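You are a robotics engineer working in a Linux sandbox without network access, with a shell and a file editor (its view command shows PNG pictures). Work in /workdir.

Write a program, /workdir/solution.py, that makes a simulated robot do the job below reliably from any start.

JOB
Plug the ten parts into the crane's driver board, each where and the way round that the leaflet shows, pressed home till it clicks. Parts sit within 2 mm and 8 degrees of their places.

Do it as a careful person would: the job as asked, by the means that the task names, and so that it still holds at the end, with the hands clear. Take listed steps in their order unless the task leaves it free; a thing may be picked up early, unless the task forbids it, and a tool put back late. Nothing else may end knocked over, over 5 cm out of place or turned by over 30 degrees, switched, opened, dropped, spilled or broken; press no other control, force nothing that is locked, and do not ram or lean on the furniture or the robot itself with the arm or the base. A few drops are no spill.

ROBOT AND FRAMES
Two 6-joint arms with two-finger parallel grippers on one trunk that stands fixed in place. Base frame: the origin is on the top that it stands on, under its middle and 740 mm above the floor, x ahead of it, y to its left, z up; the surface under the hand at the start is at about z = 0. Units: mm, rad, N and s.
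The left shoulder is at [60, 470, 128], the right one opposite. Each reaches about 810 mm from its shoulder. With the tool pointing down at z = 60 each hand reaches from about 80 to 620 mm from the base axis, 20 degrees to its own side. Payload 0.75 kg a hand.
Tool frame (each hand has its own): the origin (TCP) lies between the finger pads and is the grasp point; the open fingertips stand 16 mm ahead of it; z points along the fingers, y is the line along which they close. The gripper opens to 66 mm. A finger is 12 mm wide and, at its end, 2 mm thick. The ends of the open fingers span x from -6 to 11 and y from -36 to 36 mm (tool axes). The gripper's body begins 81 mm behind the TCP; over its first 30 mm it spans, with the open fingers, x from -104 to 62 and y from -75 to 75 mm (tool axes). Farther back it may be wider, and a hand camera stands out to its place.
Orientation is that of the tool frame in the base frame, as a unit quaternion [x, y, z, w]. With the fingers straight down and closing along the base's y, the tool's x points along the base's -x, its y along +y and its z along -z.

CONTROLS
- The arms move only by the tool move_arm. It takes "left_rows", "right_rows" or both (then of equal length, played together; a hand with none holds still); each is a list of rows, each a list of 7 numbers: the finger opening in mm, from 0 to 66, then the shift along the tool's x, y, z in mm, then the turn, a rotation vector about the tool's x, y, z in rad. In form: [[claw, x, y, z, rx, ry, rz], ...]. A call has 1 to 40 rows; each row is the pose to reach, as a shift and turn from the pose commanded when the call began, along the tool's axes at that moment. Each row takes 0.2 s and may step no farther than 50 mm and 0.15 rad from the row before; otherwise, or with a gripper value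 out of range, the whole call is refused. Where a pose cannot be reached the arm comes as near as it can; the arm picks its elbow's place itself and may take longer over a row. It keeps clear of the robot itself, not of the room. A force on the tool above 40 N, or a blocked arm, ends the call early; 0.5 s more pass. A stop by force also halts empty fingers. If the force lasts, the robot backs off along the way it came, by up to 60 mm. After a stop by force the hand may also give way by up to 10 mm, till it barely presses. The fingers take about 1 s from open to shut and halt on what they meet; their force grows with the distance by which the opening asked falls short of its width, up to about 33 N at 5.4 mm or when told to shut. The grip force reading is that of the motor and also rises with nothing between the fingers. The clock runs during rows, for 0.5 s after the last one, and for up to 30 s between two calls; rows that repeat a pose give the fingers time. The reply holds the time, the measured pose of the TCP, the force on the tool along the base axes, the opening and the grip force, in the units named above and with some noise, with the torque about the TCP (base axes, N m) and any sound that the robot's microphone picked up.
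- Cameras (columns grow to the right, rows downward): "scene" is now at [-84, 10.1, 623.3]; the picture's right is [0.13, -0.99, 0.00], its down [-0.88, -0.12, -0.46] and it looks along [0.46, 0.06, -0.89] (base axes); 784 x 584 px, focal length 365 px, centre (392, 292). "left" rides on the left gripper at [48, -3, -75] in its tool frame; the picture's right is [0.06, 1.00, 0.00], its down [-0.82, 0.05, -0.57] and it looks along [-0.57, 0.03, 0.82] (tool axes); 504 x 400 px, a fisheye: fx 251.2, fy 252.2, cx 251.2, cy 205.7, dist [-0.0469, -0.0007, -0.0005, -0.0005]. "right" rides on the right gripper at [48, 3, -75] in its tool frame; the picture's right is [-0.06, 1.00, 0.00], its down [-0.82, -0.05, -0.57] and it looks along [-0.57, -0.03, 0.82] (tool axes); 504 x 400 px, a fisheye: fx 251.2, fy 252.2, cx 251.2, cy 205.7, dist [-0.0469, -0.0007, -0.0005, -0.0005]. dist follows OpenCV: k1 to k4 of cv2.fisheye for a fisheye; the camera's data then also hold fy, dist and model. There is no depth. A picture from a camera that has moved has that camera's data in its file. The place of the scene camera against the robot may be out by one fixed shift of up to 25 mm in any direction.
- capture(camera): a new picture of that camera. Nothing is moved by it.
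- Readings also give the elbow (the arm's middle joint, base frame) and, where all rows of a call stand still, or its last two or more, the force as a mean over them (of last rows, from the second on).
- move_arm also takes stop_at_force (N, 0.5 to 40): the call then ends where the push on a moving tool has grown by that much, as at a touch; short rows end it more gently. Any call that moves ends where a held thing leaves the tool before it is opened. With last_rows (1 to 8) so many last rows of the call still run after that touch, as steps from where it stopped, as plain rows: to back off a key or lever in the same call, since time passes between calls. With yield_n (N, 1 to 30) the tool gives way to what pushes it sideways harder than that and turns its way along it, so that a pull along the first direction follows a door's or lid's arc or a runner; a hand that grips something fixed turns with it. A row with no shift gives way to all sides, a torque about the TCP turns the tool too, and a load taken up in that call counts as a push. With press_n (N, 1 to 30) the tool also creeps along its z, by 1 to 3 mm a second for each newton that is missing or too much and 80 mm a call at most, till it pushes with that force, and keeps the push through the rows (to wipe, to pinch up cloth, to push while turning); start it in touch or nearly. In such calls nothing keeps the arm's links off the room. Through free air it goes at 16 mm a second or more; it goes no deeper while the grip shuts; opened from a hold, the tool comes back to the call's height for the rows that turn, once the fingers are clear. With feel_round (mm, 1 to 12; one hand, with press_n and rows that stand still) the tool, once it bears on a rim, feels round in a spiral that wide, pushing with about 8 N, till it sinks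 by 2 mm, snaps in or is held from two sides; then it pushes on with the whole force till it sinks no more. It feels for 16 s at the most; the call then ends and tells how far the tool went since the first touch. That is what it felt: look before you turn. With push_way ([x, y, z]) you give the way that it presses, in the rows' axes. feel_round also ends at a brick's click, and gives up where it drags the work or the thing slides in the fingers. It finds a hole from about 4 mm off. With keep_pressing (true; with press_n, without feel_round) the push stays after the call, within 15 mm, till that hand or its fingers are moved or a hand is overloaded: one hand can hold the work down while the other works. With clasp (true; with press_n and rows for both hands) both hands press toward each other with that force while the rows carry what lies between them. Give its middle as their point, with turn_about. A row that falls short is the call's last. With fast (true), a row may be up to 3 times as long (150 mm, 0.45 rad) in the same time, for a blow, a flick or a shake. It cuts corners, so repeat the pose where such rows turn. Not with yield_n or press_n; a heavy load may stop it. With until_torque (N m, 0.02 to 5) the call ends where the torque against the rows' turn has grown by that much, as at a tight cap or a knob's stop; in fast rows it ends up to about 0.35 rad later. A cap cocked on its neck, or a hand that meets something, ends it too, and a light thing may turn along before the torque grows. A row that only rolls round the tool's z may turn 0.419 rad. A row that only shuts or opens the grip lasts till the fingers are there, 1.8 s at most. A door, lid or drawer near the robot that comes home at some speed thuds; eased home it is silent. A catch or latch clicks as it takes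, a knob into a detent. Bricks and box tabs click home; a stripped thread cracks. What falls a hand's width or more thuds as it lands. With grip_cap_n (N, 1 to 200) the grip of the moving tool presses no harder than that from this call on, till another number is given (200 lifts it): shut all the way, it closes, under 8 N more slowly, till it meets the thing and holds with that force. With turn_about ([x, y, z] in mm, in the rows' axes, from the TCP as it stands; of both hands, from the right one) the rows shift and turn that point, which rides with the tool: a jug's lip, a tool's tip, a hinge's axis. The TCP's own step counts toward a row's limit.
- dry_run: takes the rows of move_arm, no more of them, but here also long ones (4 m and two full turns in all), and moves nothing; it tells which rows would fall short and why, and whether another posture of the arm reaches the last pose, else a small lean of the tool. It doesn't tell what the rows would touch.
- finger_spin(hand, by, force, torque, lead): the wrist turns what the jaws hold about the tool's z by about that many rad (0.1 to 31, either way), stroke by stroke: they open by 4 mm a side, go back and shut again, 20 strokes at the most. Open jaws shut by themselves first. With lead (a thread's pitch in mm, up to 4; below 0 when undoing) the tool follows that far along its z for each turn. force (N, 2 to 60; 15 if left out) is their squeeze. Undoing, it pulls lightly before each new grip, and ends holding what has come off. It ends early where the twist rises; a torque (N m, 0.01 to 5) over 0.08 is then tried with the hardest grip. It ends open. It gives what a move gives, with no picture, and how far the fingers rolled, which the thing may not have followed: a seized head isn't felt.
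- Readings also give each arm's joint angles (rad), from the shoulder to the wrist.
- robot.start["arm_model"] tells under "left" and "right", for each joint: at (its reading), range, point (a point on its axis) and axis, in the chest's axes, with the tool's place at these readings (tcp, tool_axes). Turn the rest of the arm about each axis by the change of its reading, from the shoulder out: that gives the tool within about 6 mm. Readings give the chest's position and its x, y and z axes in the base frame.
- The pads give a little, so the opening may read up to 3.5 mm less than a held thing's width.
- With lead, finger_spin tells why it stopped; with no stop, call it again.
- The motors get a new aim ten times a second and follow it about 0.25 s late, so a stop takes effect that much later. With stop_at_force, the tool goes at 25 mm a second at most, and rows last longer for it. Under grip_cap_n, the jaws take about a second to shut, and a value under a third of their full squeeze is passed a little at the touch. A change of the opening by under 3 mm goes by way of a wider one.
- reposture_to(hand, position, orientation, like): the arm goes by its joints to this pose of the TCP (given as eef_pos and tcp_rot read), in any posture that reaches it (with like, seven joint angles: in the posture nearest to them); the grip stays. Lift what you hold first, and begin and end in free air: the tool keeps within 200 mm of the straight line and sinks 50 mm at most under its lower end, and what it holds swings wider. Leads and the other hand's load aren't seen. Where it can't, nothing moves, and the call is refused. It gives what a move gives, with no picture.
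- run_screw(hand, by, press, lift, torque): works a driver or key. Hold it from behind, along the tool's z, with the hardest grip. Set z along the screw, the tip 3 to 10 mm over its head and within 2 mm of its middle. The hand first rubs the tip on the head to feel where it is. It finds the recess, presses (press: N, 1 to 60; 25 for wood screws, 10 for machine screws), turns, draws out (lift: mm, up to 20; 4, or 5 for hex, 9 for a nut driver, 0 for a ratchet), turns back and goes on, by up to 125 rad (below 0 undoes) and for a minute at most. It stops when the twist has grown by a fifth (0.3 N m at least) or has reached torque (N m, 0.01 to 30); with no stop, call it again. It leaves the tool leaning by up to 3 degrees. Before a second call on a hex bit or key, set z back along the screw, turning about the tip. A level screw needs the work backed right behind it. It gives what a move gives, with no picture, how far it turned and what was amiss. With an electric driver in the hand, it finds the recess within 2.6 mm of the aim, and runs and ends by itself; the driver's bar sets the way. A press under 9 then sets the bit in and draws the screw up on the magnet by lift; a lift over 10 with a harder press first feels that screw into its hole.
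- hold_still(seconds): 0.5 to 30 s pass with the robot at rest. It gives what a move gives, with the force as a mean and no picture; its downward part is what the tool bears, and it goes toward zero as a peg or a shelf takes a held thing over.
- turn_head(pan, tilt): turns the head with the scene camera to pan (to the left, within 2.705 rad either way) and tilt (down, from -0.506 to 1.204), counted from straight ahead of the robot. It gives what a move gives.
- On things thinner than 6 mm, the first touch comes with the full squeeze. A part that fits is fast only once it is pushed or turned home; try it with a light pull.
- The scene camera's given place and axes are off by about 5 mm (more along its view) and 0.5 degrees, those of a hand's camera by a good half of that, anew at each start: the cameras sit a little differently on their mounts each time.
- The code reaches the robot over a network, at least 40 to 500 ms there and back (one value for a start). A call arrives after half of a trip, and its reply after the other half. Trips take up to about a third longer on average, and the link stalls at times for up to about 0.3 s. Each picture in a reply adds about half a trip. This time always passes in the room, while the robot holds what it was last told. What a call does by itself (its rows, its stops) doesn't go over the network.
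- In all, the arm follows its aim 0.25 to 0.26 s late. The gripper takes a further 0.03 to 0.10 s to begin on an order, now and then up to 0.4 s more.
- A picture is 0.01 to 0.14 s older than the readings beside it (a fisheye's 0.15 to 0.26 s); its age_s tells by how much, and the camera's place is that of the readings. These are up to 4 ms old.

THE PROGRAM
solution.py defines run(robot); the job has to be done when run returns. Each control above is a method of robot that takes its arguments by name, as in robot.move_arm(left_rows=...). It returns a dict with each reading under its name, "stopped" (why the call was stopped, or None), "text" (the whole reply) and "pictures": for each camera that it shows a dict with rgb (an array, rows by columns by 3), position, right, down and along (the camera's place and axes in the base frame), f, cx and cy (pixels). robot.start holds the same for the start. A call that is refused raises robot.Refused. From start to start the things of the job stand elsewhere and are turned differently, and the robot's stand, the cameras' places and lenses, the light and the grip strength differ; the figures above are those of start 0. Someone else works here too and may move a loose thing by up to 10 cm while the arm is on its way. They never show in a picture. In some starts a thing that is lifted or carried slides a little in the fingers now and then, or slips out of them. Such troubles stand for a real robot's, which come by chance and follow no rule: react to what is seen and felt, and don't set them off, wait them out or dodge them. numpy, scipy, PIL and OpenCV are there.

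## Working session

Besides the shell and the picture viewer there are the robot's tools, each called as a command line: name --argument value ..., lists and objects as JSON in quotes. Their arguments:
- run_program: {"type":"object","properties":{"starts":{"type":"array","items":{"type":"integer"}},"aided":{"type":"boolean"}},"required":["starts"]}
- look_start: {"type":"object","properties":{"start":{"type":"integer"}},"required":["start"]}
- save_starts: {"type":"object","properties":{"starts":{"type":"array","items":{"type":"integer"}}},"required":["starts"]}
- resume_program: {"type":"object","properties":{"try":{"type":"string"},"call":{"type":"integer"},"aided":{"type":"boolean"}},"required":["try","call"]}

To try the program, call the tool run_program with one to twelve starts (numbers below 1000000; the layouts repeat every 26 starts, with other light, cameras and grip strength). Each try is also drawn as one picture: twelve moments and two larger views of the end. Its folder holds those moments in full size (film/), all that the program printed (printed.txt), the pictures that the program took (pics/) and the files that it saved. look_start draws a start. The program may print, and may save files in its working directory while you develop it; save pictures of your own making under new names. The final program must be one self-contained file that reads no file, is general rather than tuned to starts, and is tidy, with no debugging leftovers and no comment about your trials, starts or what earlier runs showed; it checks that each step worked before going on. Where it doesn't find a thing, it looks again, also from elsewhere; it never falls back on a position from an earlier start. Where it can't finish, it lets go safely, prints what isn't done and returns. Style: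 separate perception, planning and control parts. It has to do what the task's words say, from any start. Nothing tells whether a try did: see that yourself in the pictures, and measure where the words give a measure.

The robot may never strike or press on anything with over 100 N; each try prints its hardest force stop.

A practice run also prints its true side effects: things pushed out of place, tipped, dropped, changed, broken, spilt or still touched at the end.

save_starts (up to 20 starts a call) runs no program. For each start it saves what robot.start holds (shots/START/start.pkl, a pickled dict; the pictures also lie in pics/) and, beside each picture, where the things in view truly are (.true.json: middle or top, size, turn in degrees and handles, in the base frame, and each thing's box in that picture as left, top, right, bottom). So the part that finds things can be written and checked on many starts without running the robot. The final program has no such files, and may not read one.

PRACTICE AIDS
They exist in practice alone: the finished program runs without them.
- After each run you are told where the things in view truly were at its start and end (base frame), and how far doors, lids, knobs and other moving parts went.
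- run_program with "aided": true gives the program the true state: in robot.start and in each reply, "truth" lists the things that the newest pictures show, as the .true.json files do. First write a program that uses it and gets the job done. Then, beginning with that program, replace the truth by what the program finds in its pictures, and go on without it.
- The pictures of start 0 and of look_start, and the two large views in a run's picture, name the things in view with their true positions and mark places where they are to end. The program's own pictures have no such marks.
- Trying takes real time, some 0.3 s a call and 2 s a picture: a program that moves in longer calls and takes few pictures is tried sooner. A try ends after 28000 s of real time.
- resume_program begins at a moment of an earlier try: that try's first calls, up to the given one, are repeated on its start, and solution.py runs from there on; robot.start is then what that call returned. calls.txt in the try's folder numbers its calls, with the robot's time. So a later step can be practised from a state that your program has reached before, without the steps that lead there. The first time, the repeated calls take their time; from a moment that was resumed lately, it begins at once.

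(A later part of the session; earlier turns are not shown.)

run_program --starts '[47,67,38,40,26,28,31,33,34,35,36,46]'

```text
start 47: the program ran to its end; ended at 846 s after 709 calls; force stops 0; side effects: none; picture: runs/020_start47/film.png
truly, at the start (base frame, mm): processor module middle [335.0, -160.0, 15.0], turned -5.0 degrees; amplifier module middle [384.0, -81.0, 18.0], turned 159.0 degrees; amplifier module middle [234.0, -94.0, 12.0], turned 175.0 degrees; display module middle [204.0, -228.0, 8.0], turned 147.0 degrees; plug-in relay middle [452.0, -52.0, 20.0], turned -21.0 degrees; plug-in relay middle [440.0, -201.0, 20.0], turned -159.0 degrees; flat fuse middle [483.0, -140.0, 3.0], turned 25.0 degrees; short terminal plug middle [326.0, -314.0, 11.0], turned -139.0 degrees; long terminal plug middle [266.0, -280.0, 11.0], turned -164.0 degrees; speed knob middle [497.0, -267.0, 8.0], turned 29.0 degrees; socketed circuit board middle [360.0, 125.0, 17.0], turned -90.0 degrees; antistatic parts board middle [360.0, -135.0, 6.0], turned -90.0 degrees; leaflet middle [616.0, 38.0, 133.0], turned -88.0 degrees; blue club t-shirt middle [305.0, -415.0, 31.0], its own corners (two of the hem, then the upper outer ends) [[301.0, -411.0, 31.0], [307.0, -429.0, 1.0], [326.0, -358.0, 1.0], [361.0, -509.0, 1.0]], the middle of its top edge [374.0, -419.0, 2.0], 19% lying open
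truly, at the end (base frame, mm): processor module middle [332.0, 186.0, 29.0], turned -90.0 degrees; amplifier module middle [332.0, 137.0, 32.0], turned -90.0 degrees; amplifier module middle [332.0, 103.0, 32.0], turned -90.0 degrees; display module middle [360.0, 59.0, 28.0], turned -90.0 degrees; plug-in relay middle [396.0, 131.0, 34.0], turned 89.0 degrees; plug-in relay middle [396.0, 99.0, 34.0], turned -91.0 degrees; flat fuse middle [402.0, 167.0, 30.0], turned 90.0 degrees; short terminal plug middle [402.0, 201.0, 31.0], turned -90.0 degrees; long terminal plug middle [404.0, 57.0, 31.0], turned -90.0 degrees; speed knob middle [318.0, 57.0, 34.0], turned 90.0 degrees; blue club t-shirt middle [305.0, -415.0, 31.0], its own corners (two of the hem, then the upper outer ends) [[301.0, -411.0, 31.0], [307.0, -429.0, 1.0], [326.0, -358.0, 1.0], [361.0, -509.0, 1.0]], the middle of its top edge [374.0, -419.0, 2.0], 19% lying open; socketed circuit board middle [360.0, 125.0, 17.0], turned -90.0 degrees; antistatic parts board middle [361.0, -134.0, 6.0], turned -90.0 degrees; yellow duster middle [285.0, 658.0, 16.0], its own corners [[376.0, 755.0, 18.0], [364.0, 699.0, 16.0], [195.0, 579.0, 1.0], [239.0, 732.0, 1.0]], 33% lying open; blue bench towel middle [145.0, 690.0, 16.0], its own corners [[125.0, 685.0, 1.0], [77.0, 613.0, 2.0], [191.0, 600.0, 1.0], [194.0, 841.0, 1.0]], 39% lying open
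5 V: the short terminal plug does not sit in the fingers as it should
seated 10 cpu 74

start 67: the program ran to its end; ended at 919 s after 595 calls; force stops 0; side effects: none; picture: runs/020_start67/film.png
truly, at the start (base frame, mm): processor module middle [223.0, 53.0, 15.0], turned -21.0 degrees; amplifier module middle [181.0, -104.0, 12.0], turned -22.0 degrees; amplifier module middle [307.0, -158.0, 15.0], turned -55.0 degrees; display module middle [341.0, 49.0, 14.0], turned 69.0 degrees; plug-in relay middle [428.0, 122.0, 14.0], turned -135.0 degrees; plug-in relay middle [207.0, -12.0, 20.0], turned -111.0 degrees; flat fuse middle [89.0, -79.0, 3.0], turned -117.0 degrees; short terminal plug middle [416.0, 4.0, 17.0], turned 160.0 degrees; long terminal plug middle [434.0, -130.0, 13.0], turned 150.0 degrees; speed knob middle [225.0, -183.0, 8.0], turned 110.0 degrees; blue club t-shirt middle [255.0, -315.0, 31.0], its own corners (two of the hem, then the upper outer ends) [[251.0, -311.0, 31.0], [257.0, -329.0, 1.0], [276.0, -258.0, 1.0], [311.0, -409.0, 1.0]], the middle of its top edge [323.0, -320.0, 2.0], 19% lying open; antistatic parts board middle [310.0, -35.0, 6.0], turned -90.0 degrees; socketed circuit board middle [310.0, 225.0, 17.0], turned -90.0 degrees; leaflet middle [558.0, 179.0, 133.0], turned -89.0 degrees
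truly, at the end (base frame, mm): processor module middle [282.0, 286.0, 29.0], turned -90.0 degrees; amplifier module middle [282.0, 203.0, 32.0], turned -90.0 degrees; amplifier module middle [282.0, 237.0, 32.0], turned -90.0 degrees; display module middle [310.0, 159.0, 28.0], turned -90.0 degrees; plug-in relay middle [346.0, 231.0, 34.0], turned -91.0 degrees; plug-in relay middle [346.0, 199.0, 34.0], turned -91.0 degrees; flat fuse middle [352.0, 267.0, 30.0], turned 90.0 degrees; short terminal plug middle [352.0, 301.0, 31.0], turned 89.0 degrees; long terminal plug middle [354.0, 157.0, 31.0], turned -90.0 degrees; speed knob middle [268.0, 157.0, 34.0], turned 32.0 degrees; blue club t-shirt middle [255.0, -315.0, 31.0], its own corners (two of the hem, then the upper outer ends) [[251.0, -311.0, 31.0], [257.0, -329.0, 1.0], [276.0, -258.0, 1.0], [311.0, -409.0, 1.0]], the middle of its top edge [323.0, -320.0, 2.0], 19% lying open; socketed circuit board middle [310.0, 225.0, 17.0], turned -90.0 degrees; leaflet middle [558.0, 179.0, 133.0], turned -89.0 degrees; antistatic parts board middle [310.0, -35.0, 6.0], turned -90.0 degrees; yellow duster middle [235.0, 758.0, 16.0], its own corners [[327.0, 855.0, 18.0], [315.0, 799.0, 16.0], [145.0, 679.0, 1.0], [189.0, 832.0, 1.0]], 33% lying open
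SPEED: the speed knob does not sit in the fingers as it should
SPEED: the speed knob does not sit in the fingers as it should
seated 10 cpu 64

start 38: the program ran to its end; ended at 619 s after 450 calls; force stops 0; side effects: none; picture: runs/020_start38/film.png
truly, at the start (base frame, mm): processor module middle [324.0, 50.0, 15.0], turned -151.0 degrees; amplifier module middle [340.0, -30.0, 18.0], turned 92.0 degrees; amplifier module middle [222.0, -120.0, 12.0], turned -82.0 degrees; display module middle [431.0, 59.0, 14.0], turned 161.0 degrees; plug-in relay middle [478.0, -152.0, 14.0], turned 1.0 degrees; plug-in relay middle [272.0, 73.0, 20.0], turned -103.0 degrees; flat fuse middle [484.0, 116.0, 3.0], turned 99.0 degrees; short terminal plug middle [225.0, 91.0, 11.0], turned -59.0 degrees; long terminal plug middle [174.0, 24.0, 11.0], turned 45.0 degrees; speed knob middle [366.0, -116.0, 14.0], turned -156.0 degrees; socketed circuit board middle [360.0, 225.0, 17.0], turned -90.0 degrees; antistatic parts board middle [360.0, -35.0, 6.0], turned -90.0 degrees; blue club t-shirt middle [305.0, -315.0, 31.0], its own corners (two of the hem, then the upper outer ends) [[301.0, -311.0, 31.0], [307.0, -329.0, 1.0], [326.0, -258.0, 1.0], [361.0, -409.0, 1.0]], the middle of its top edge [373.0, -320.0, 2.0], 19% lying open; leaflet middle [622.0, 171.0, 133.0], turned -87.0 degrees
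truly, at the end (base frame, mm): processor module middle [332.0, 286.0, 29.0], turned -90.0 degrees; amplifier module middle [332.0, 237.0, 32.0], turned -90.0 degrees; amplifier module middle [332.0, 203.0, 32.0], turned -91.0 degrees; display module middle [360.0, 159.0, 28.0], turned -90.0 degrees; plug-in relay middle [396.0, 231.0, 34.0], turned 90.0 degrees; plug-in relay middle [396.0, 199.0, 34.0], turned -90.0 degrees; flat fuse middle [402.0, 267.0, 30.0], turned 88.0 degrees; short terminal plug middle [402.0, 301.0, 31.0], turned -90.0 degrees; long terminal plug middle [404.0, 157.0, 31.0], turned 90.0 degrees; speed knob middle [318.0, 157.0, 34.0], turned -156.0 degrees; blue club t-shirt middle [305.0, -315.0, 31.0], its own corners (two of the hem, then the upper outer ends) [[301.0, -311.0, 31.0], [307.0, -329.0, 1.0], [326.0, -258.0, 1.0], [361.0, -409.0, 1.0]], the middle of its top edge [373.0, -320.0, 2.0], 19% lying open; socketed circuit board middle [360.0, 225.0, 17.0], turned -90.0 degrees; leaflet middle [622.0, 171.0, 133.0], turned -87.0 degrees; antistatic parts board middle [360.0, -35.0, 6.0], turned -90.0 degrees; yellow duster middle [285.0, 758.0, 16.0], its own corners [[377.0, 855.0, 18.0], [365.0, 799.0, 16.0], [195.0, 679.0, 1.0], [239.0, 832.0, 1.0]], 33% lying open
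seated 10 cpu 49

start 40: the program ran to its end; ended at 666 s after 509 calls; force stops 0; side effects: none; picture: runs/020_start40/film.png
truly, at the start (base frame, mm): processor module middle [293.0, -47.0, 15.0], turned -178.0 degrees; amplifier module middle [226.0, 83.0, 12.0], turned -130.0 degrees; amplifier module middle [307.0, -209.0, 12.0], turned -9.0 degrees; display module middle [216.0, 23.0, 8.0], turned -154.0 degrees; plug-in relay middle [262.0, -111.0, 20.0], turned -154.0 degrees; plug-in relay middle [239.0, -180.0, 14.0], turned -166.0 degrees; flat fuse middle [375.0, -86.0, 9.0], turned 85.0 degrees; short terminal plug middle [199.0, -46.0, 11.0], turned -60.0 degrees; long terminal plug middle [401.0, -142.0, 17.0], turned 26.0 degrees; speed knob middle [487.0, 142.0, 8.0], turned -93.0 degrees; blue club t-shirt middle [305.0, -315.0, 31.0], its own corners (two of the hem, then the upper outer ends) [[301.0, -311.0, 31.0], [307.0, -329.0, 1.0], [326.0, -258.0, 1.0], [361.0, -409.0, 1.0]], the middle of its top edge [373.0, -320.0, 2.0], 19% lying open; antistatic parts board middle [360.0, -35.0, 6.0], turned -90.0 degrees; socketed circuit board middle [360.0, 225.0, 17.0], turned -90.0 degrees; leaflet middle [617.0, 99.0, 133.0], turned -91.0 degrees
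truly, at the end (base frame, mm): processor module middle [332.0, 286.0, 29.0], turned -90.0 degrees; amplifier module middle [332.0, 203.0, 32.0], turned -90.0 degrees; amplifier module middle [332.0, 237.0, 32.0], turned -90.0 degrees; display module middle [360.0, 159.0, 28.0], turned -90.0 degrees; plug-in relay middle [396.0, 199.0, 34.0], turned -90.0 degrees; plug-in relay middle [396.0, 231.0, 34.0], turned -90.0 degrees; flat fuse middle [402.0, 267.0, 30.0], turned 90.0 degrees; short terminal plug middle [402.0, 301.0, 31.0], turned -89.0 degrees; long terminal plug middle [404.0, 157.0, 31.0], turned 90.0 degrees; speed knob middle [318.0, 157.0, 34.0], turned -64.0 degrees; blue club t-shirt middle [305.0, -315.0, 31.0], its own corners (two of the hem, then the upper outer ends) [[301.0, -311.0, 31.0], [307.0, -329.0, 1.0], [326.0, -258.0, 1.0], [361.0, -409.0, 1.0]], the middle of its top edge [373.0, -320.0, 2.0], 19% lying open; socketed circuit board middle [360.0, 225.0, 17.0], turned -90.0 degrees; antistatic parts board middle [360.0, -35.0, 6.0], turned -90.0 degrees; yellow duster middle [285.0, 758.0, 16.0], its own corners [[377.0, 855.0, 18.0], [365.0, 799.0, 16.0], [195.0, 679.0, 1.0], [239.0, 832.0, 1.0]], 33% lying open; leaflet middle [617.0, 99.0, 133.0], turned -91.0 degrees
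seated 10 cpu 54

start 26: the program ran to its end; ended at 737 s after 575 calls; force stops 0; side effects: none; picture: runs/020_start26/film.png
truly, at the start (base frame, mm): processor module middle [412.0, 52.0, 15.0], turned 108.0 degrees; amplifier module middle [145.0, 26.0, 12.0], turned 148.0 degrees; amplifier module middle [446.0, -176.0, 9.0], turned 158.0 degrees; display module middle [324.0, -89.0, 14.0], turned 149.0 degrees; plug-in relay middle [109.0, -29.0, 14.0], turned -169.0 degrees; plug-in relay middle [240.0, -12.0, 14.0], turned -170.0 degrees; flat fuse middle [552.0, -124.0, 3.0], turned 122.0 degrees; short terminal plug middle [352.0, 68.0, 17.0], turned 143.0 degrees; long terminal plug middle [285.0, -177.0, 7.0], turned 4.0 degrees; speed knob middle [327.0, -19.0, 14.0], turned 12.0 degrees; blue club t-shirt middle [305.0, -315.0, 31.0], its own corners (two of the hem, then the upper outer ends) [[301.0, -311.0, 31.0], [307.0, -329.0, 1.0], [326.0, -258.0, 1.0], [361.0, -409.0, 1.0]], the middle of its top edge [373.0, -320.0, 2.0], 19% lying open; socketed circuit board middle [360.0, 225.0, 17.0], turned -90.0 degrees; antistatic parts board middle [360.0, -35.0, 6.0], turned -90.0 degrees; leaflet middle [601.0, 189.0, 133.0], turned -89.0 degrees
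truly, at the end (base frame, mm): processor module middle [332.0, 286.0, 29.0], turned -90.0 degrees; amplifier module middle [332.0, 203.0, 32.0], turned -90.0 degrees; amplifier module middle [332.0, 237.0, 32.0], turned -90.0 degrees; display module middle [360.0, 159.0, 28.0], turned -90.0 degrees; plug-in relay middle [396.0, 199.0, 34.0], turned 90.0 degrees; plug-in relay middle [396.0, 231.0, 34.0], turned -90.0 degrees; flat fuse middle [402.0, 267.0, 30.0], turned 90.0 degrees; short terminal plug middle [402.0, 301.0, 31.0], turned 90.0 degrees; long terminal plug middle [404.0, 157.0, 31.0], turned -90.0 degrees; speed knob middle [318.0, 157.0, 34.0], turned 43.0 degrees; blue club t-shirt middle [293.0, -320.0, 25.0], its own corners (two of the hem, then the upper outer ends) [[286.0, -316.0, 25.0], [307.0, -329.0, 1.0], [326.0, -258.0, 1.0], [361.0, -412.0, 1.0]], the middle of its top edge [371.0, -321.0, 2.0], 21% lying open; socketed circuit board middle [360.0, 225.0, 17.0], turned -90.0 degrees; leaflet middle [601.0, 189.0, 133.0], turned -89.0 degrees; antistatic parts board middle [360.0, -35.0, 6.0], turned -90.0 degrees; yellow duster middle [285.0, 758.0, 16.0], its own corners [[377.0, 855.0, 18.0], [365.0, 799.0, 16.0], [195.0, 679.0, 1.0], [239.0, 832.0, 1.0]], 33% lying open
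seated 10 cpu 65

start 28: the program ran to its end; ended at 875 s after 550 calls; force stops 0; side effects: none; picture: runs/020_start28/film.png
truly, at the start (base frame, mm): processor module middle [405.0, -48.0, 15.0], turned 14.0 degrees; amplifier module middle [194.0, 35.0, 12.0], turned -147.0 degrees; amplifier module middle [220.0, -165.0, 12.0], turned -168.0 degrees; display module middle [126.0, -93.0, 8.0], turned -142.0 degrees; plug-in relay middle [265.0, -189.0, 20.0], turned 33.0 degrees; plug-in relay middle [393.0, -143.0, 20.0], turned -89.0 degrees; flat fuse middle [242.0, -31.0, 6.0], turned -165.0 degrees; short terminal plug middle [412.0, -237.0, 11.0], turned 16.0 degrees; long terminal plug middle [310.0, 20.0, 17.0], turned -151.0 degrees; speed knob middle [306.0, -30.0, 14.0], turned 79.0 degrees; blue club t-shirt middle [305.0, -365.0, 31.0], its own corners (two of the hem, then the upper outer ends) [[301.0, -361.0, 31.0], [307.0, -379.0, 1.0], [326.0, -308.0, 1.0], [361.0, -459.0, 1.0]], the middle of its top edge [374.0, -369.0, 2.0], 19% lying open; socketed circuit board middle [360.0, 175.0, 17.0], turned -90.0 degrees; antistatic parts board middle [360.0, -85.0, 6.0], turned -90.0 degrees; leaflet middle [605.0, 100.0, 133.0], turned -94.0 degrees
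truly, at the end (base frame, mm): processor module middle [332.0, 236.0, 29.0], turned -90.0 degrees; amplifier module middle [332.0, 153.0, 32.0], turned -90.0 degrees; amplifier module middle [332.0, 187.0, 32.0], turned -90.0 degrees; display module middle [360.0, 109.0, 28.0], turned -90.0 degrees; plug-in relay middle [396.0, 181.0, 34.0], turned 90.0 degrees; plug-in relay middle [396.0, 149.0, 34.0], turned 90.0 degrees; flat fuse middle [402.0, 217.0, 30.0], turned 90.0 degrees; short terminal plug middle [402.0, 251.0, 31.0], turned 90.0 degrees; long terminal plug middle [404.0, 107.0, 31.0], turned -90.0 degrees; speed knob middle [318.0, 107.0, 34.0], turned 108.0 degrees; blue club t-shirt middle [305.0, -365.0, 31.0], its own corners (two of the hem, then the upper outer ends) [[301.0, -361.0, 31.0], [307.0, -379.0, 1.0], [326.0, -308.0, 1.0], [361.0, -459.0, 1.0]], the middle of its top edge [374.0, -369.0, 2.0], 19% lying open; socketed circuit board middle [360.0, 175.0, 17.0], turned -90.0 degrees; antistatic parts board middle [360.0, -85.0, 6.0], turned -90.0 degrees; yellow duster middle [285.0, 708.0, 16.0], its own corners [[376.0, 805.0, 18.0], [364.0, 749.0, 16.0], [195.0, 629.0, 1.0], [239.0, 782.0, 1.0]], 33% lying open; blue bench towel middle [145.0, 740.0, 16.0], its own corners [[125.0, 735.0, 1.0], [77.0, 663.0, 2.0], [191.0, 650.0, 1.0], [194.0, 891.0, 1.0]], 39% lying open; leaflet middle [605.0, 100.0, 133.0], turned -94.0 degrees
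seated 10 cpu 61

start 31: the program ran to its end; ended at 821 s after 566 calls; force stops 0; side effects: none; picture: runs/020_start31/film.png
truly, at the start (base frame, mm): processor module middle [486.0, -51.0, 9.0], turned -100.0 degrees; amplifier module middle [208.0, 48.0, 12.0], turned -72.0 degrees; amplifier module middle [439.0, -236.0, 12.0], turned 159.0 degrees; display module middle [290.0, -188.0, 8.0], turned -19.0 degrees; plug-in relay middle [540.0, -110.0, 14.0], turned 178.0 degrees; plug-in relay middle [463.0, 100.0, 7.0], turned -146.0 degrees; flat fuse middle [404.0, -25.0, 9.0], turned -112.0 degrees; short terminal plug middle [393.0, 52.0, 17.0], turned 123.0 degrees; long terminal plug middle [135.0, -43.0, 11.0], turned -36.0 degrees; speed knob middle [319.0, -87.0, 14.0], turned 138.0 degrees; antistatic parts board middle [360.0, -35.0, 6.0], turned -90.0 degrees; blue club t-shirt middle [305.0, -315.0, 31.0], its own corners (two of the hem, then the upper outer ends) [[301.0, -311.0, 31.0], [307.0, -329.0, 1.0], [326.0, -258.0, 1.0], [361.0, -409.0, 1.0]], the middle of its top edge [374.0, -319.0, 2.0], 19% lying open; socketed circuit board middle [360.0, 225.0, 17.0], turned -90.0 degrees; leaflet middle [623.0, 166.0, 133.0], turned -90.0 degrees
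truly, at the end (base frame, mm): processor module middle [332.0, 286.0, 29.0], turned -90.0 degrees; amplifier module middle [332.0, 237.0, 32.0], turned -90.0 degrees; amplifier module middle [332.0, 203.0, 32.0], turned -90.0 degrees; display module middle [359.0, 159.0, 28.0], turned -90.0 degrees; plug-in relay middle [396.0, 231.0, 34.0], turned -90.0 degrees; plug-in relay middle [396.0, 199.0, 34.0], turned -90.0 degrees; flat fuse middle [402.0, 267.0, 30.0], turned 90.0 degrees; short terminal plug middle [402.0, 301.0, 31.0], turned 90.0 degrees; long terminal plug middle [403.0, 157.0, 31.0], turned -90.0 degrees; speed knob middle [317.0, 157.0, 34.0], turned 165.0 degrees; blue club t-shirt middle [305.0, -315.0, 31.0], its own corners (two of the hem, then the upper outer ends) [[301.0, -311.0, 31.0], [307.0, -329.0, 1.0], [326.0, -258.0, 1.0], [361.0, -409.0, 1.0]], the middle of its top edge [374.0, -319.0, 2.0], 19% lying open; socketed circuit board middle [360.0, 225.0, 17.0], turned -90.0 degrees; antistatic parts board middle [360.0, -35.0, 6.0], turned -90.0 degrees; leaflet middle [623.0, 166.0, 133.0], turned -90.0 degrees; yellow duster middle [285.0, 758.0, 16.0], its own corners [[376.0, 855.0, 18.0], [364.0, 799.0, 16.0], [194.0, 679.0, 1.0], [239.0, 832.0, 1.0]], 33% lying open
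seated 10 cpu 67

start 33: the program ran to its end; ended at 816 s after 575 calls; force stops 0; side effects: none; picture: runs/020_start33/film.png
truly, at the start (base frame, mm): processor module middle [459.0, -208.0, 9.0], turned -132.0 degrees; amplifier module middle [315.0, -91.0, 18.0], turned 68.0 degrees; amplifier module middle [208.0, -125.0, 12.0], turned -90.0 degrees; display module middle [304.0, -156.0, 11.0], turned 136.0 degrees; plug-in relay middle [258.0, 69.0, 20.0], turned 87.0 degrees; plug-in relay middle [401.0, -124.0, 20.0], turned -24.0 degrees; flat fuse middle [326.0, 60.0, 9.0], turned -44.0 degrees; short terminal plug middle [224.0, -38.0, 11.0], turned 7.0 degrees; long terminal plug middle [169.0, -52.0, 11.0], turned -21.0 degrees; speed knob middle [404.0, 77.0, 14.0], turned 12.0 degrees; blue club t-shirt middle [305.0, -315.0, 31.0], its own corners (two of the hem, then the upper outer ends) [[301.0, -311.0, 31.0], [307.0, -329.0, 1.0], [326.0, -258.0, 1.0], [361.0, -409.0, 1.0]], the middle of its top edge [373.0, -320.0, 2.0], 19% lying open; socketed circuit board middle [360.0, 225.0, 17.0], turned -90.0 degrees; antistatic parts board middle [360.0, -35.0, 6.0], turned -90.0 degrees; leaflet middle [614.0, 107.0, 133.0], turned -94.0 degrees
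truly, at the end (base frame, mm): processor module middle [332.0, 286.0, 29.0], turned -90.0 degrees; amplifier module middle [332.0, 237.0, 32.0], turned -90.0 degrees; amplifier module middle [332.0, 203.0, 32.0], turned -90.0 degrees; display module middle [360.0, 159.0, 28.0], turned -90.0 degrees; plug-in relay middle [396.0, 199.0, 34.0], turned 90.0 degrees; plug-in relay middle [396.0, 231.0, 34.0], turned 90.0 degrees; flat fuse middle [402.0, 267.0, 30.0], turned 90.0 degrees; short terminal plug middle [402.0, 301.0, 31.0], turned 90.0 degrees; long terminal plug middle [404.0, 157.0, 31.0], turned -90.0 degrees; speed knob middle [318.0, 157.0, 34.0], turned 28.0 degrees; blue club t-shirt middle [305.0, -315.0, 31.0], its own corners (two of the hem, then the upper outer ends) [[301.0, -311.0, 31.0], [307.0, -329.0, 1.0], [326.0, -258.0, 1.0], [361.0, -409.0, 1.0]], the middle of its top edge [373.0, -320.0, 2.0], 19% lying open; socketed circuit board middle [360.0, 225.0, 17.0], turned -90.0 degrees; antistatic parts board middle [360.0, -35.0, 6.0], turned -90.0 degrees; yellow duster middle [285.0, 758.0, 16.0], its own corners [[377.0, 855.0, 18.0], [365.0, 799.0, 16.0], [195.0, 679.0, 1.0], [239.0, 832.0, 1.0]], 33% lying open; leaflet middle [614.0, 107.0, 133.0], turned -94.0 degrees
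HOIST: the amplifier module is not where it was
seated 10 cpu 70

start 34: the program ran to its end; ended at 610 s after 482 calls; force stops 0; side effects: none; picture: runs/020_start34/film.png
truly, at the start (base frame, mm): processor module middle [217.0, 30.0, 9.0], turned 166.0 degrees; amplifier module middle [376.0, 12.0, 18.0], turned -152.0 degrees; amplifier module middle [464.0, -206.0, 12.0], turned 90.0 degrees; display module middle [456.0, -114.0, 14.0], turned -67.0 degrees; plug-in relay middle [219.0, -64.0, 14.0], turned -9.0 degrees; plug-in relay middle [276.0, 30.0, 20.0], turned 83.0 degrees; flat fuse middle [359.0, -169.0, 3.0], turned 28.0 degrees; short terminal plug middle [495.0, -62.0, 11.0], turned 44.0 degrees; long terminal plug middle [355.0, -54.0, 17.0], turned 122.0 degrees; speed knob middle [446.0, 79.0, 14.0], turned 32.0 degrees; blue club t-shirt middle [305.0, -315.0, 31.0], its own corners (two of the hem, then the upper outer ends) [[301.0, -311.0, 31.0], [307.0, -329.0, 1.0], [326.0, -258.0, 1.0], [361.0, -409.0, 1.0]], the middle of its top edge [373.0, -320.0, 2.0], 19% lying open; socketed circuit board middle [360.0, 225.0, 17.0], turned -90.0 degrees; antistatic parts board middle [360.0, -35.0, 6.0], turned -90.0 degrees; leaflet middle [624.0, 121.0, 133.0], turned -91.0 degrees
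truly, at the end (base frame, mm): processor module middle [332.0, 286.0, 29.0], turned -90.0 degrees; amplifier module middle [332.0, 237.0, 32.0], turned -91.0 degrees; amplifier module middle [332.0, 203.0, 32.0], turned -90.0 degrees; display module middle [360.0, 159.0, 28.0], turned -90.0 degrees; plug-in relay middle [396.0, 231.0, 34.0], turned 90.0 degrees; plug-in relay middle [396.0, 199.0, 34.0], turned 89.0 degrees; flat fuse middle [402.0, 267.0, 30.0], turned 90.0 degrees; short terminal plug middle [402.0, 301.0, 31.0], turned 90.0 degrees; long terminal plug middle [404.0, 157.0, 31.0], turned 90.0 degrees; speed knob middle [318.0, 157.0, 34.0], turned -2.0 degrees; blue club t-shirt middle [305.0, -315.0, 31.0], its own corners (two of the hem, then the upper outer ends) [[301.0, -311.0, 31.0], [307.0, -329.0, 1.0], [326.0, -258.0, 1.0], [361.0, -409.0, 1.0]], the middle of its top edge [373.0, -320.0, 2.0], 19% lying open; socketed circuit board middle [360.0, 225.0, 17.0], turned -90.0 degrees; antistatic parts board middle [360.0, -35.0, 6.0], turned -90.0 degrees; yellow duster middle [285.0, 758.0, 16.0], its own corners [[377.0, 855.0, 18.0], [365.0, 799.0, 16.0], [195.0, 679.0, 1.0], [239.0, 832.0, 1.0]], 33% lying open; leaflet middle [624.0, 121.0, 133.0], turned -91.0 degrees
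seated 10 cpu 57

start 35: the program ran to its end; ended at 973 s after 662 calls; force stops 0; side effects: none; picture: runs/020_start35/film.png
truly, at the start (base frame, mm): processor module middle [366.0, -56.0, 15.0], turned 111.0 degrees; amplifier module middle [351.0, -188.0, 18.0], turned -150.0 degrees; amplifier module middle [222.0, -197.0, 12.0], turned -103.0 degrees; display module middle [289.0, -279.0, 8.0], turned -106.0 degrees; plug-in relay middle [158.0, -282.0, 14.0], turned 1.0 degrees; plug-in relay middle [396.0, -126.0, 20.0], turned 5.0 degrees; flat fuse middle [433.0, -190.0, 9.0], turned -156.0 degrees; short terminal plug middle [222.0, -95.0, 11.0], turned 91.0 degrees; long terminal plug middle [467.0, 95.0, 11.0], turned 167.0 degrees; speed knob middle [367.0, -280.0, 8.0], turned 140.0 degrees; socketed circuit board middle [360.0, 125.0, 17.0], turned -90.0 degrees; antistatic parts board middle [360.0, -135.0, 6.0], turned -90.0 degrees; blue club t-shirt middle [305.0, -415.0, 31.0], its own corners (two of the hem, then the upper outer ends) [[301.0, -411.0, 31.0], [307.0, -429.0, 1.0], [326.0, -358.0, 1.0], [361.0, -509.0, 1.0]], the middle of its top edge [374.0, -419.0, 2.0], 19% lying open; leaflet middle [615.0, 27.0, 133.0], turned -90.0 degrees
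truly, at the end (base frame, mm): processor module middle [332.0, 186.0, 29.0], turned -90.0 degrees; amplifier module middle [332.0, 137.0, 32.0], turned -90.0 degrees; amplifier module middle [332.0, 103.0, 32.0], turned -90.0 degrees; display module middle [360.0, 59.0, 28.0], turned -90.0 degrees; plug-in relay middle [396.0, 99.0, 34.0], turned 90.0 degrees; plug-in relay middle [396.0, 131.0, 34.0], turned 90.0 degrees; flat fuse middle [402.0, 167.0, 30.0], turned 90.0 degrees; short terminal plug middle [402.0, 201.0, 31.0], turned 90.0 degrees; long terminal plug middle [404.0, 57.0, 31.0], turned 90.0 degrees; speed knob middle [318.0, 57.0, 34.0], turned -130.0 degrees; blue club t-shirt middle [305.0, -415.0, 31.0], its own corners (two of the hem, then the upper outer ends) [[301.0, -411.0, 31.0], [307.0, -429.0, 1.0], [326.0, -358.0, 1.0], [361.0, -509.0, 1.0]], the middle of its top edge [374.0, -419.0, 2.0], 19% lying open; socketed circuit board middle [360.0, 125.0, 17.0], turned -90.0 degrees; antistatic parts board middle [361.0, -134.0, 6.0], turned -90.0 degrees; yellow duster middle [285.0, 658.0, 16.0], its own corners [[376.0, 755.0, 18.0], [364.0, 699.0, 16.0], [195.0, 579.0, 1.0], [239.0, 732.0, 1.0]], 33% lying open; blue bench towel middle [145.0, 690.0, 16.0], its own corners [[125.0, 685.0, 1.0], [77.0, 613.0, 2.0], [191.0, 600.0, 1.0], [194.0, 841.0, 1.0]], 39% lying open
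seated 10 cpu 69

start 36: the program ran to its end; ended at 698 s after 468 calls; force stops 0; side effects: none; picture: runs/020_start36/film.png
truly, at the start (base frame, mm): processor module middle [313.0, -5.0, 15.0], turned -91.0 degrees; amplifier module middle [146.0, -33.0, 12.0], turned 33.0 degrees; amplifier module middle [458.0, 66.0, 18.0], turned -92.0 degrees; display module middle [242.0, -100.0, 11.0], turned 74.0 degrees; plug-in relay middle [455.0, -247.0, 14.0], turned -47.0 degrees; plug-in relay middle [445.0, 0.0, 20.0], turned -162.0 degrees; flat fuse middle [224.0, 27.0, 3.0], turned 128.0 degrees; short terminal plug middle [275.0, 89.0, 11.0], turned 41.0 degrees; long terminal plug middle [495.0, -25.0, 11.0], turned 141.0 degrees; speed knob middle [491.0, -195.0, 8.0], turned 22.0 degrees; socketed circuit board middle [360.0, 225.0, 17.0], turned -90.0 degrees; antistatic parts board middle [360.0, -35.0, 6.0], turned -90.0 degrees; blue club t-shirt middle [305.0, -315.0, 31.0], its own corners (two of the hem, then the upper outer ends) [[301.0, -311.0, 31.0], [307.0, -329.0, 1.0], [326.0, -258.0, 1.0], [361.0, -409.0, 1.0]], the middle of its top edge [373.0, -320.0, 2.0], 19% lying open; leaflet middle [628.0, 131.0, 133.0], turned -89.0 degrees
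truly, at the end (base frame, mm): processor module middle [332.0, 286.0, 29.0], turned -90.0 degrees; amplifier module middle [332.0, 203.0, 32.0], turned -90.0 degrees; amplifier module middle [332.0, 237.0, 32.0], turned -90.0 degrees; display module middle [360.0, 159.0, 28.0], turned -90.0 degrees; plug-in relay middle [396.0, 231.0, 34.0], turned 90.0 degrees; plug-in relay middle [396.0, 199.0, 34.0], turned -90.0 degrees; flat fuse middle [402.0, 267.0, 30.0], turned 90.0 degrees; short terminal plug middle [402.0, 301.0, 31.0], turned 90.0 degrees; long terminal plug middle [404.0, 157.0, 31.0], turned 90.0 degrees; speed knob middle [318.0, 157.0, 34.0], turned 98.0 degrees; blue club t-shirt middle [305.0, -315.0, 31.0], its own corners (two of the hem, then the upper outer ends) [[301.0, -311.0, 31.0], [307.0, -329.0, 1.0], [326.0, -258.0, 1.0], [361.0, -409.0, 1.0]], the middle of its top edge [373.0, -320.0, 2.0], 19% lying open; socketed circuit board middle [360.0, 225.0, 17.0], turned -90.0 degrees; antistatic parts board middle [360.0, -35.0, 6.0], turned -90.0 degrees; yellow duster middle [285.0, 758.0, 16.0], its own corners [[377.0, 855.0, 18.0], [365.0, 799.0, 16.0], [195.0, 679.0, 1.0], [239.0, 832.0, 1.0]], 33% lying open; leaflet middle [628.0, 131.0, 133.0], turned -89.0 degrees
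FUSE: the flat fuse is no longer where it was seen
seated 10 cpu 58

start 46: the program ran to its end; ended at 829 s after 543 calls; force stops 0; side effects: none; picture: runs/020_start46/film.png
truly, at the start (base frame, mm): processor module middle [185.0, 34.0, 9.0], turned -164.0 degrees; amplifier module middle [288.0, 74.0, 18.0], turned -153.0 degrees; amplifier module middle [414.0, 77.0, 18.0], turned 118.0 degrees; display module middle [191.0, -42.0, 8.0], turned -9.0 degrees; plug-in relay middle [413.0, -22.0, 20.0], turned 80.0 degrees; plug-in relay middle [258.0, -129.0, 20.0], turned -13.0 degrees; flat fuse middle [472.0, -77.0, 8.0], turned 87.0 degrees; short terminal plug middle [498.0, -88.0, 11.0], turned 95.0 degrees; long terminal plug middle [488.0, -168.0, 7.0], turned -119.0 degrees; speed knob middle [312.0, -87.0, 14.0], turned -92.0 degrees; socketed circuit board middle [360.0, 225.0, 17.0], turned -90.0 degrees; antistatic parts board middle [360.0, -35.0, 6.0], turned -90.0 degrees; blue club t-shirt middle [305.0, -315.0, 31.0], its own corners (two of the hem, then the upper outer ends) [[301.0, -311.0, 31.0], [307.0, -329.0, 1.0], [326.0, -258.0, 1.0], [361.0, -409.0, 1.0]], the middle of its top edge [373.0, -320.0, 2.0], 19% lying open; leaflet middle [615.0, 189.0, 133.0], turned -86.0 degrees
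truly, at the end (base frame, mm): processor module middle [332.0, 286.0, 29.0], turned -90.0 degrees; amplifier module middle [332.0, 203.0, 32.0], turned -90.0 degrees; amplifier module middle [332.0, 237.0, 32.0], turned -90.0 degrees; display module middle [359.0, 159.0, 28.0], turned -90.0 degrees; plug-in relay middle [396.0, 199.0, 34.0], turned 90.0 degrees; plug-in relay middle [396.0, 231.0, 34.0], turned 90.0 degrees; flat fuse middle [402.0, 267.0, 30.0], turned 90.0 degrees; short terminal plug middle [402.0, 301.0, 31.0], turned 90.0 degrees; long terminal plug middle [403.0, 157.0, 31.0], turned -90.0 degrees; speed knob middle [317.0, 157.0, 34.0], turned -65.0 degrees; blue club t-shirt middle [305.0, -315.0, 31.0], its own corners (two of the hem, then the upper outer ends) [[301.0, -311.0, 31.0], [307.0, -329.0, 1.0], [326.0, -258.0, 1.0], [361.0, -409.0, 1.0]], the middle of its top edge [373.0, -320.0, 2.0], 19% lying open; socketed circuit board middle [360.0, 225.0, 17.0], turned -90.0 degrees; leaflet middle [615.0, 189.0, 133.0], turned -86.0 degrees; antistatic parts board middle [360.0, -33.0, 6.0], turned -90.0 degrees; yellow duster middle [285.0, 758.0, 16.0], its own corners [[377.0, 855.0, 18.0], [365.0, 799.0, 16.0], [195.0, 679.0, 1.0], [239.0, 832.0, 1.0]], 33% lying open
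seated 10 cpu 59
```

```bash
cd /workdir && cp -r src bak/src020 && cat mk && wc -l src/*.py && ls dev runs | head -120
```

```text
#!/bin/bash
# ./mk "only=['CPU'],resume='012'"  -> dev solution.py ; ./mk final -> the real one
cd /workdir
if [ "$1" = final ]; then python3 dev/build.py final; else python3 dev/build.py
printf 'import sys; sys.path.insert(0,"/workdir/dev")\nimport harness\ndef run(robot): harness.run(robot,%s)\n' "$1" > solution.py; fi
python3 -c "import sys;sys.path.insert(0,'dev');import sol"
   124 src/00_head.py
   185 src/10_shapes.py
    89 src/11_board_model.py
    49 src/12_arm_model.py
    39 src/13_hand_model.py
    85 src/20_picture.py
   171 src/21_table.py
   113 src/22_board.py
    97 src/23_calibration.py
   351 src/24_parts.py
   122 src/25_bench.py
   111 src/30_room.py
   176 src/31_route.py
   197 src/40_arm.py
   135 src/41_handling.py
    87 src/42_seek.py
    91 src/43_pick.py
   104 src/44_plug.py
   114 src/45_job.py
  2440 total
dev:
C10.pkl
C10b.pkl
F.pkl
G.pkl
K.pkl
__pycache__
ba_board.py
band.py
base.py
build.py
cal0.py
cal014.pkl
calls.py
calt.py
calv.py
crops.py
dims.py
ed.py
edget.py
ev.py
exp.py
fitA.py
fitG.py
harness.py
heldt.py
hooks.py
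knobs.py
knobt.py
mont.py
mos.py
obs_006_start10.pkl
obs_006_start14.pkl
obs_006_start5.pkl
obs_006_start7.pkl
parts0.py
plant.py
print.b64
rect.py
refit.py
sol.py
stats.py
surv2.py
survey_test.py
viz.py
wb.py

runs:
005_start0
005_start10
005_start5
005_start7
006_start10
006_start14
006_start5
006_start7
009_start12
009_start14
012_start12
012_start14
012_start4
012_start7
013_start1
013_start12
013_start14
013_start6
014_start0
014_start10
014_start15
014_start2
014_start3
014_start4
014_start5
014_start7
014_start8
014_start9
015_start4
016_start11
016_start13
016_start15
016_start16
016_start17
016_start18
016_start19
016_start20
016_start3
016_start4
017_start4
018_start4
019_start1
019_start21
019_start22
019_start23
019_start24
019_start25
019_start29
019_start30
019_start41
019_start42
019_start44
019_start6
020_start26
020_start28
020_start31
020_start33
020_start34
020_start35
020_start36
020_start38
020_start40
020_start46
020_start47
020_start67
```

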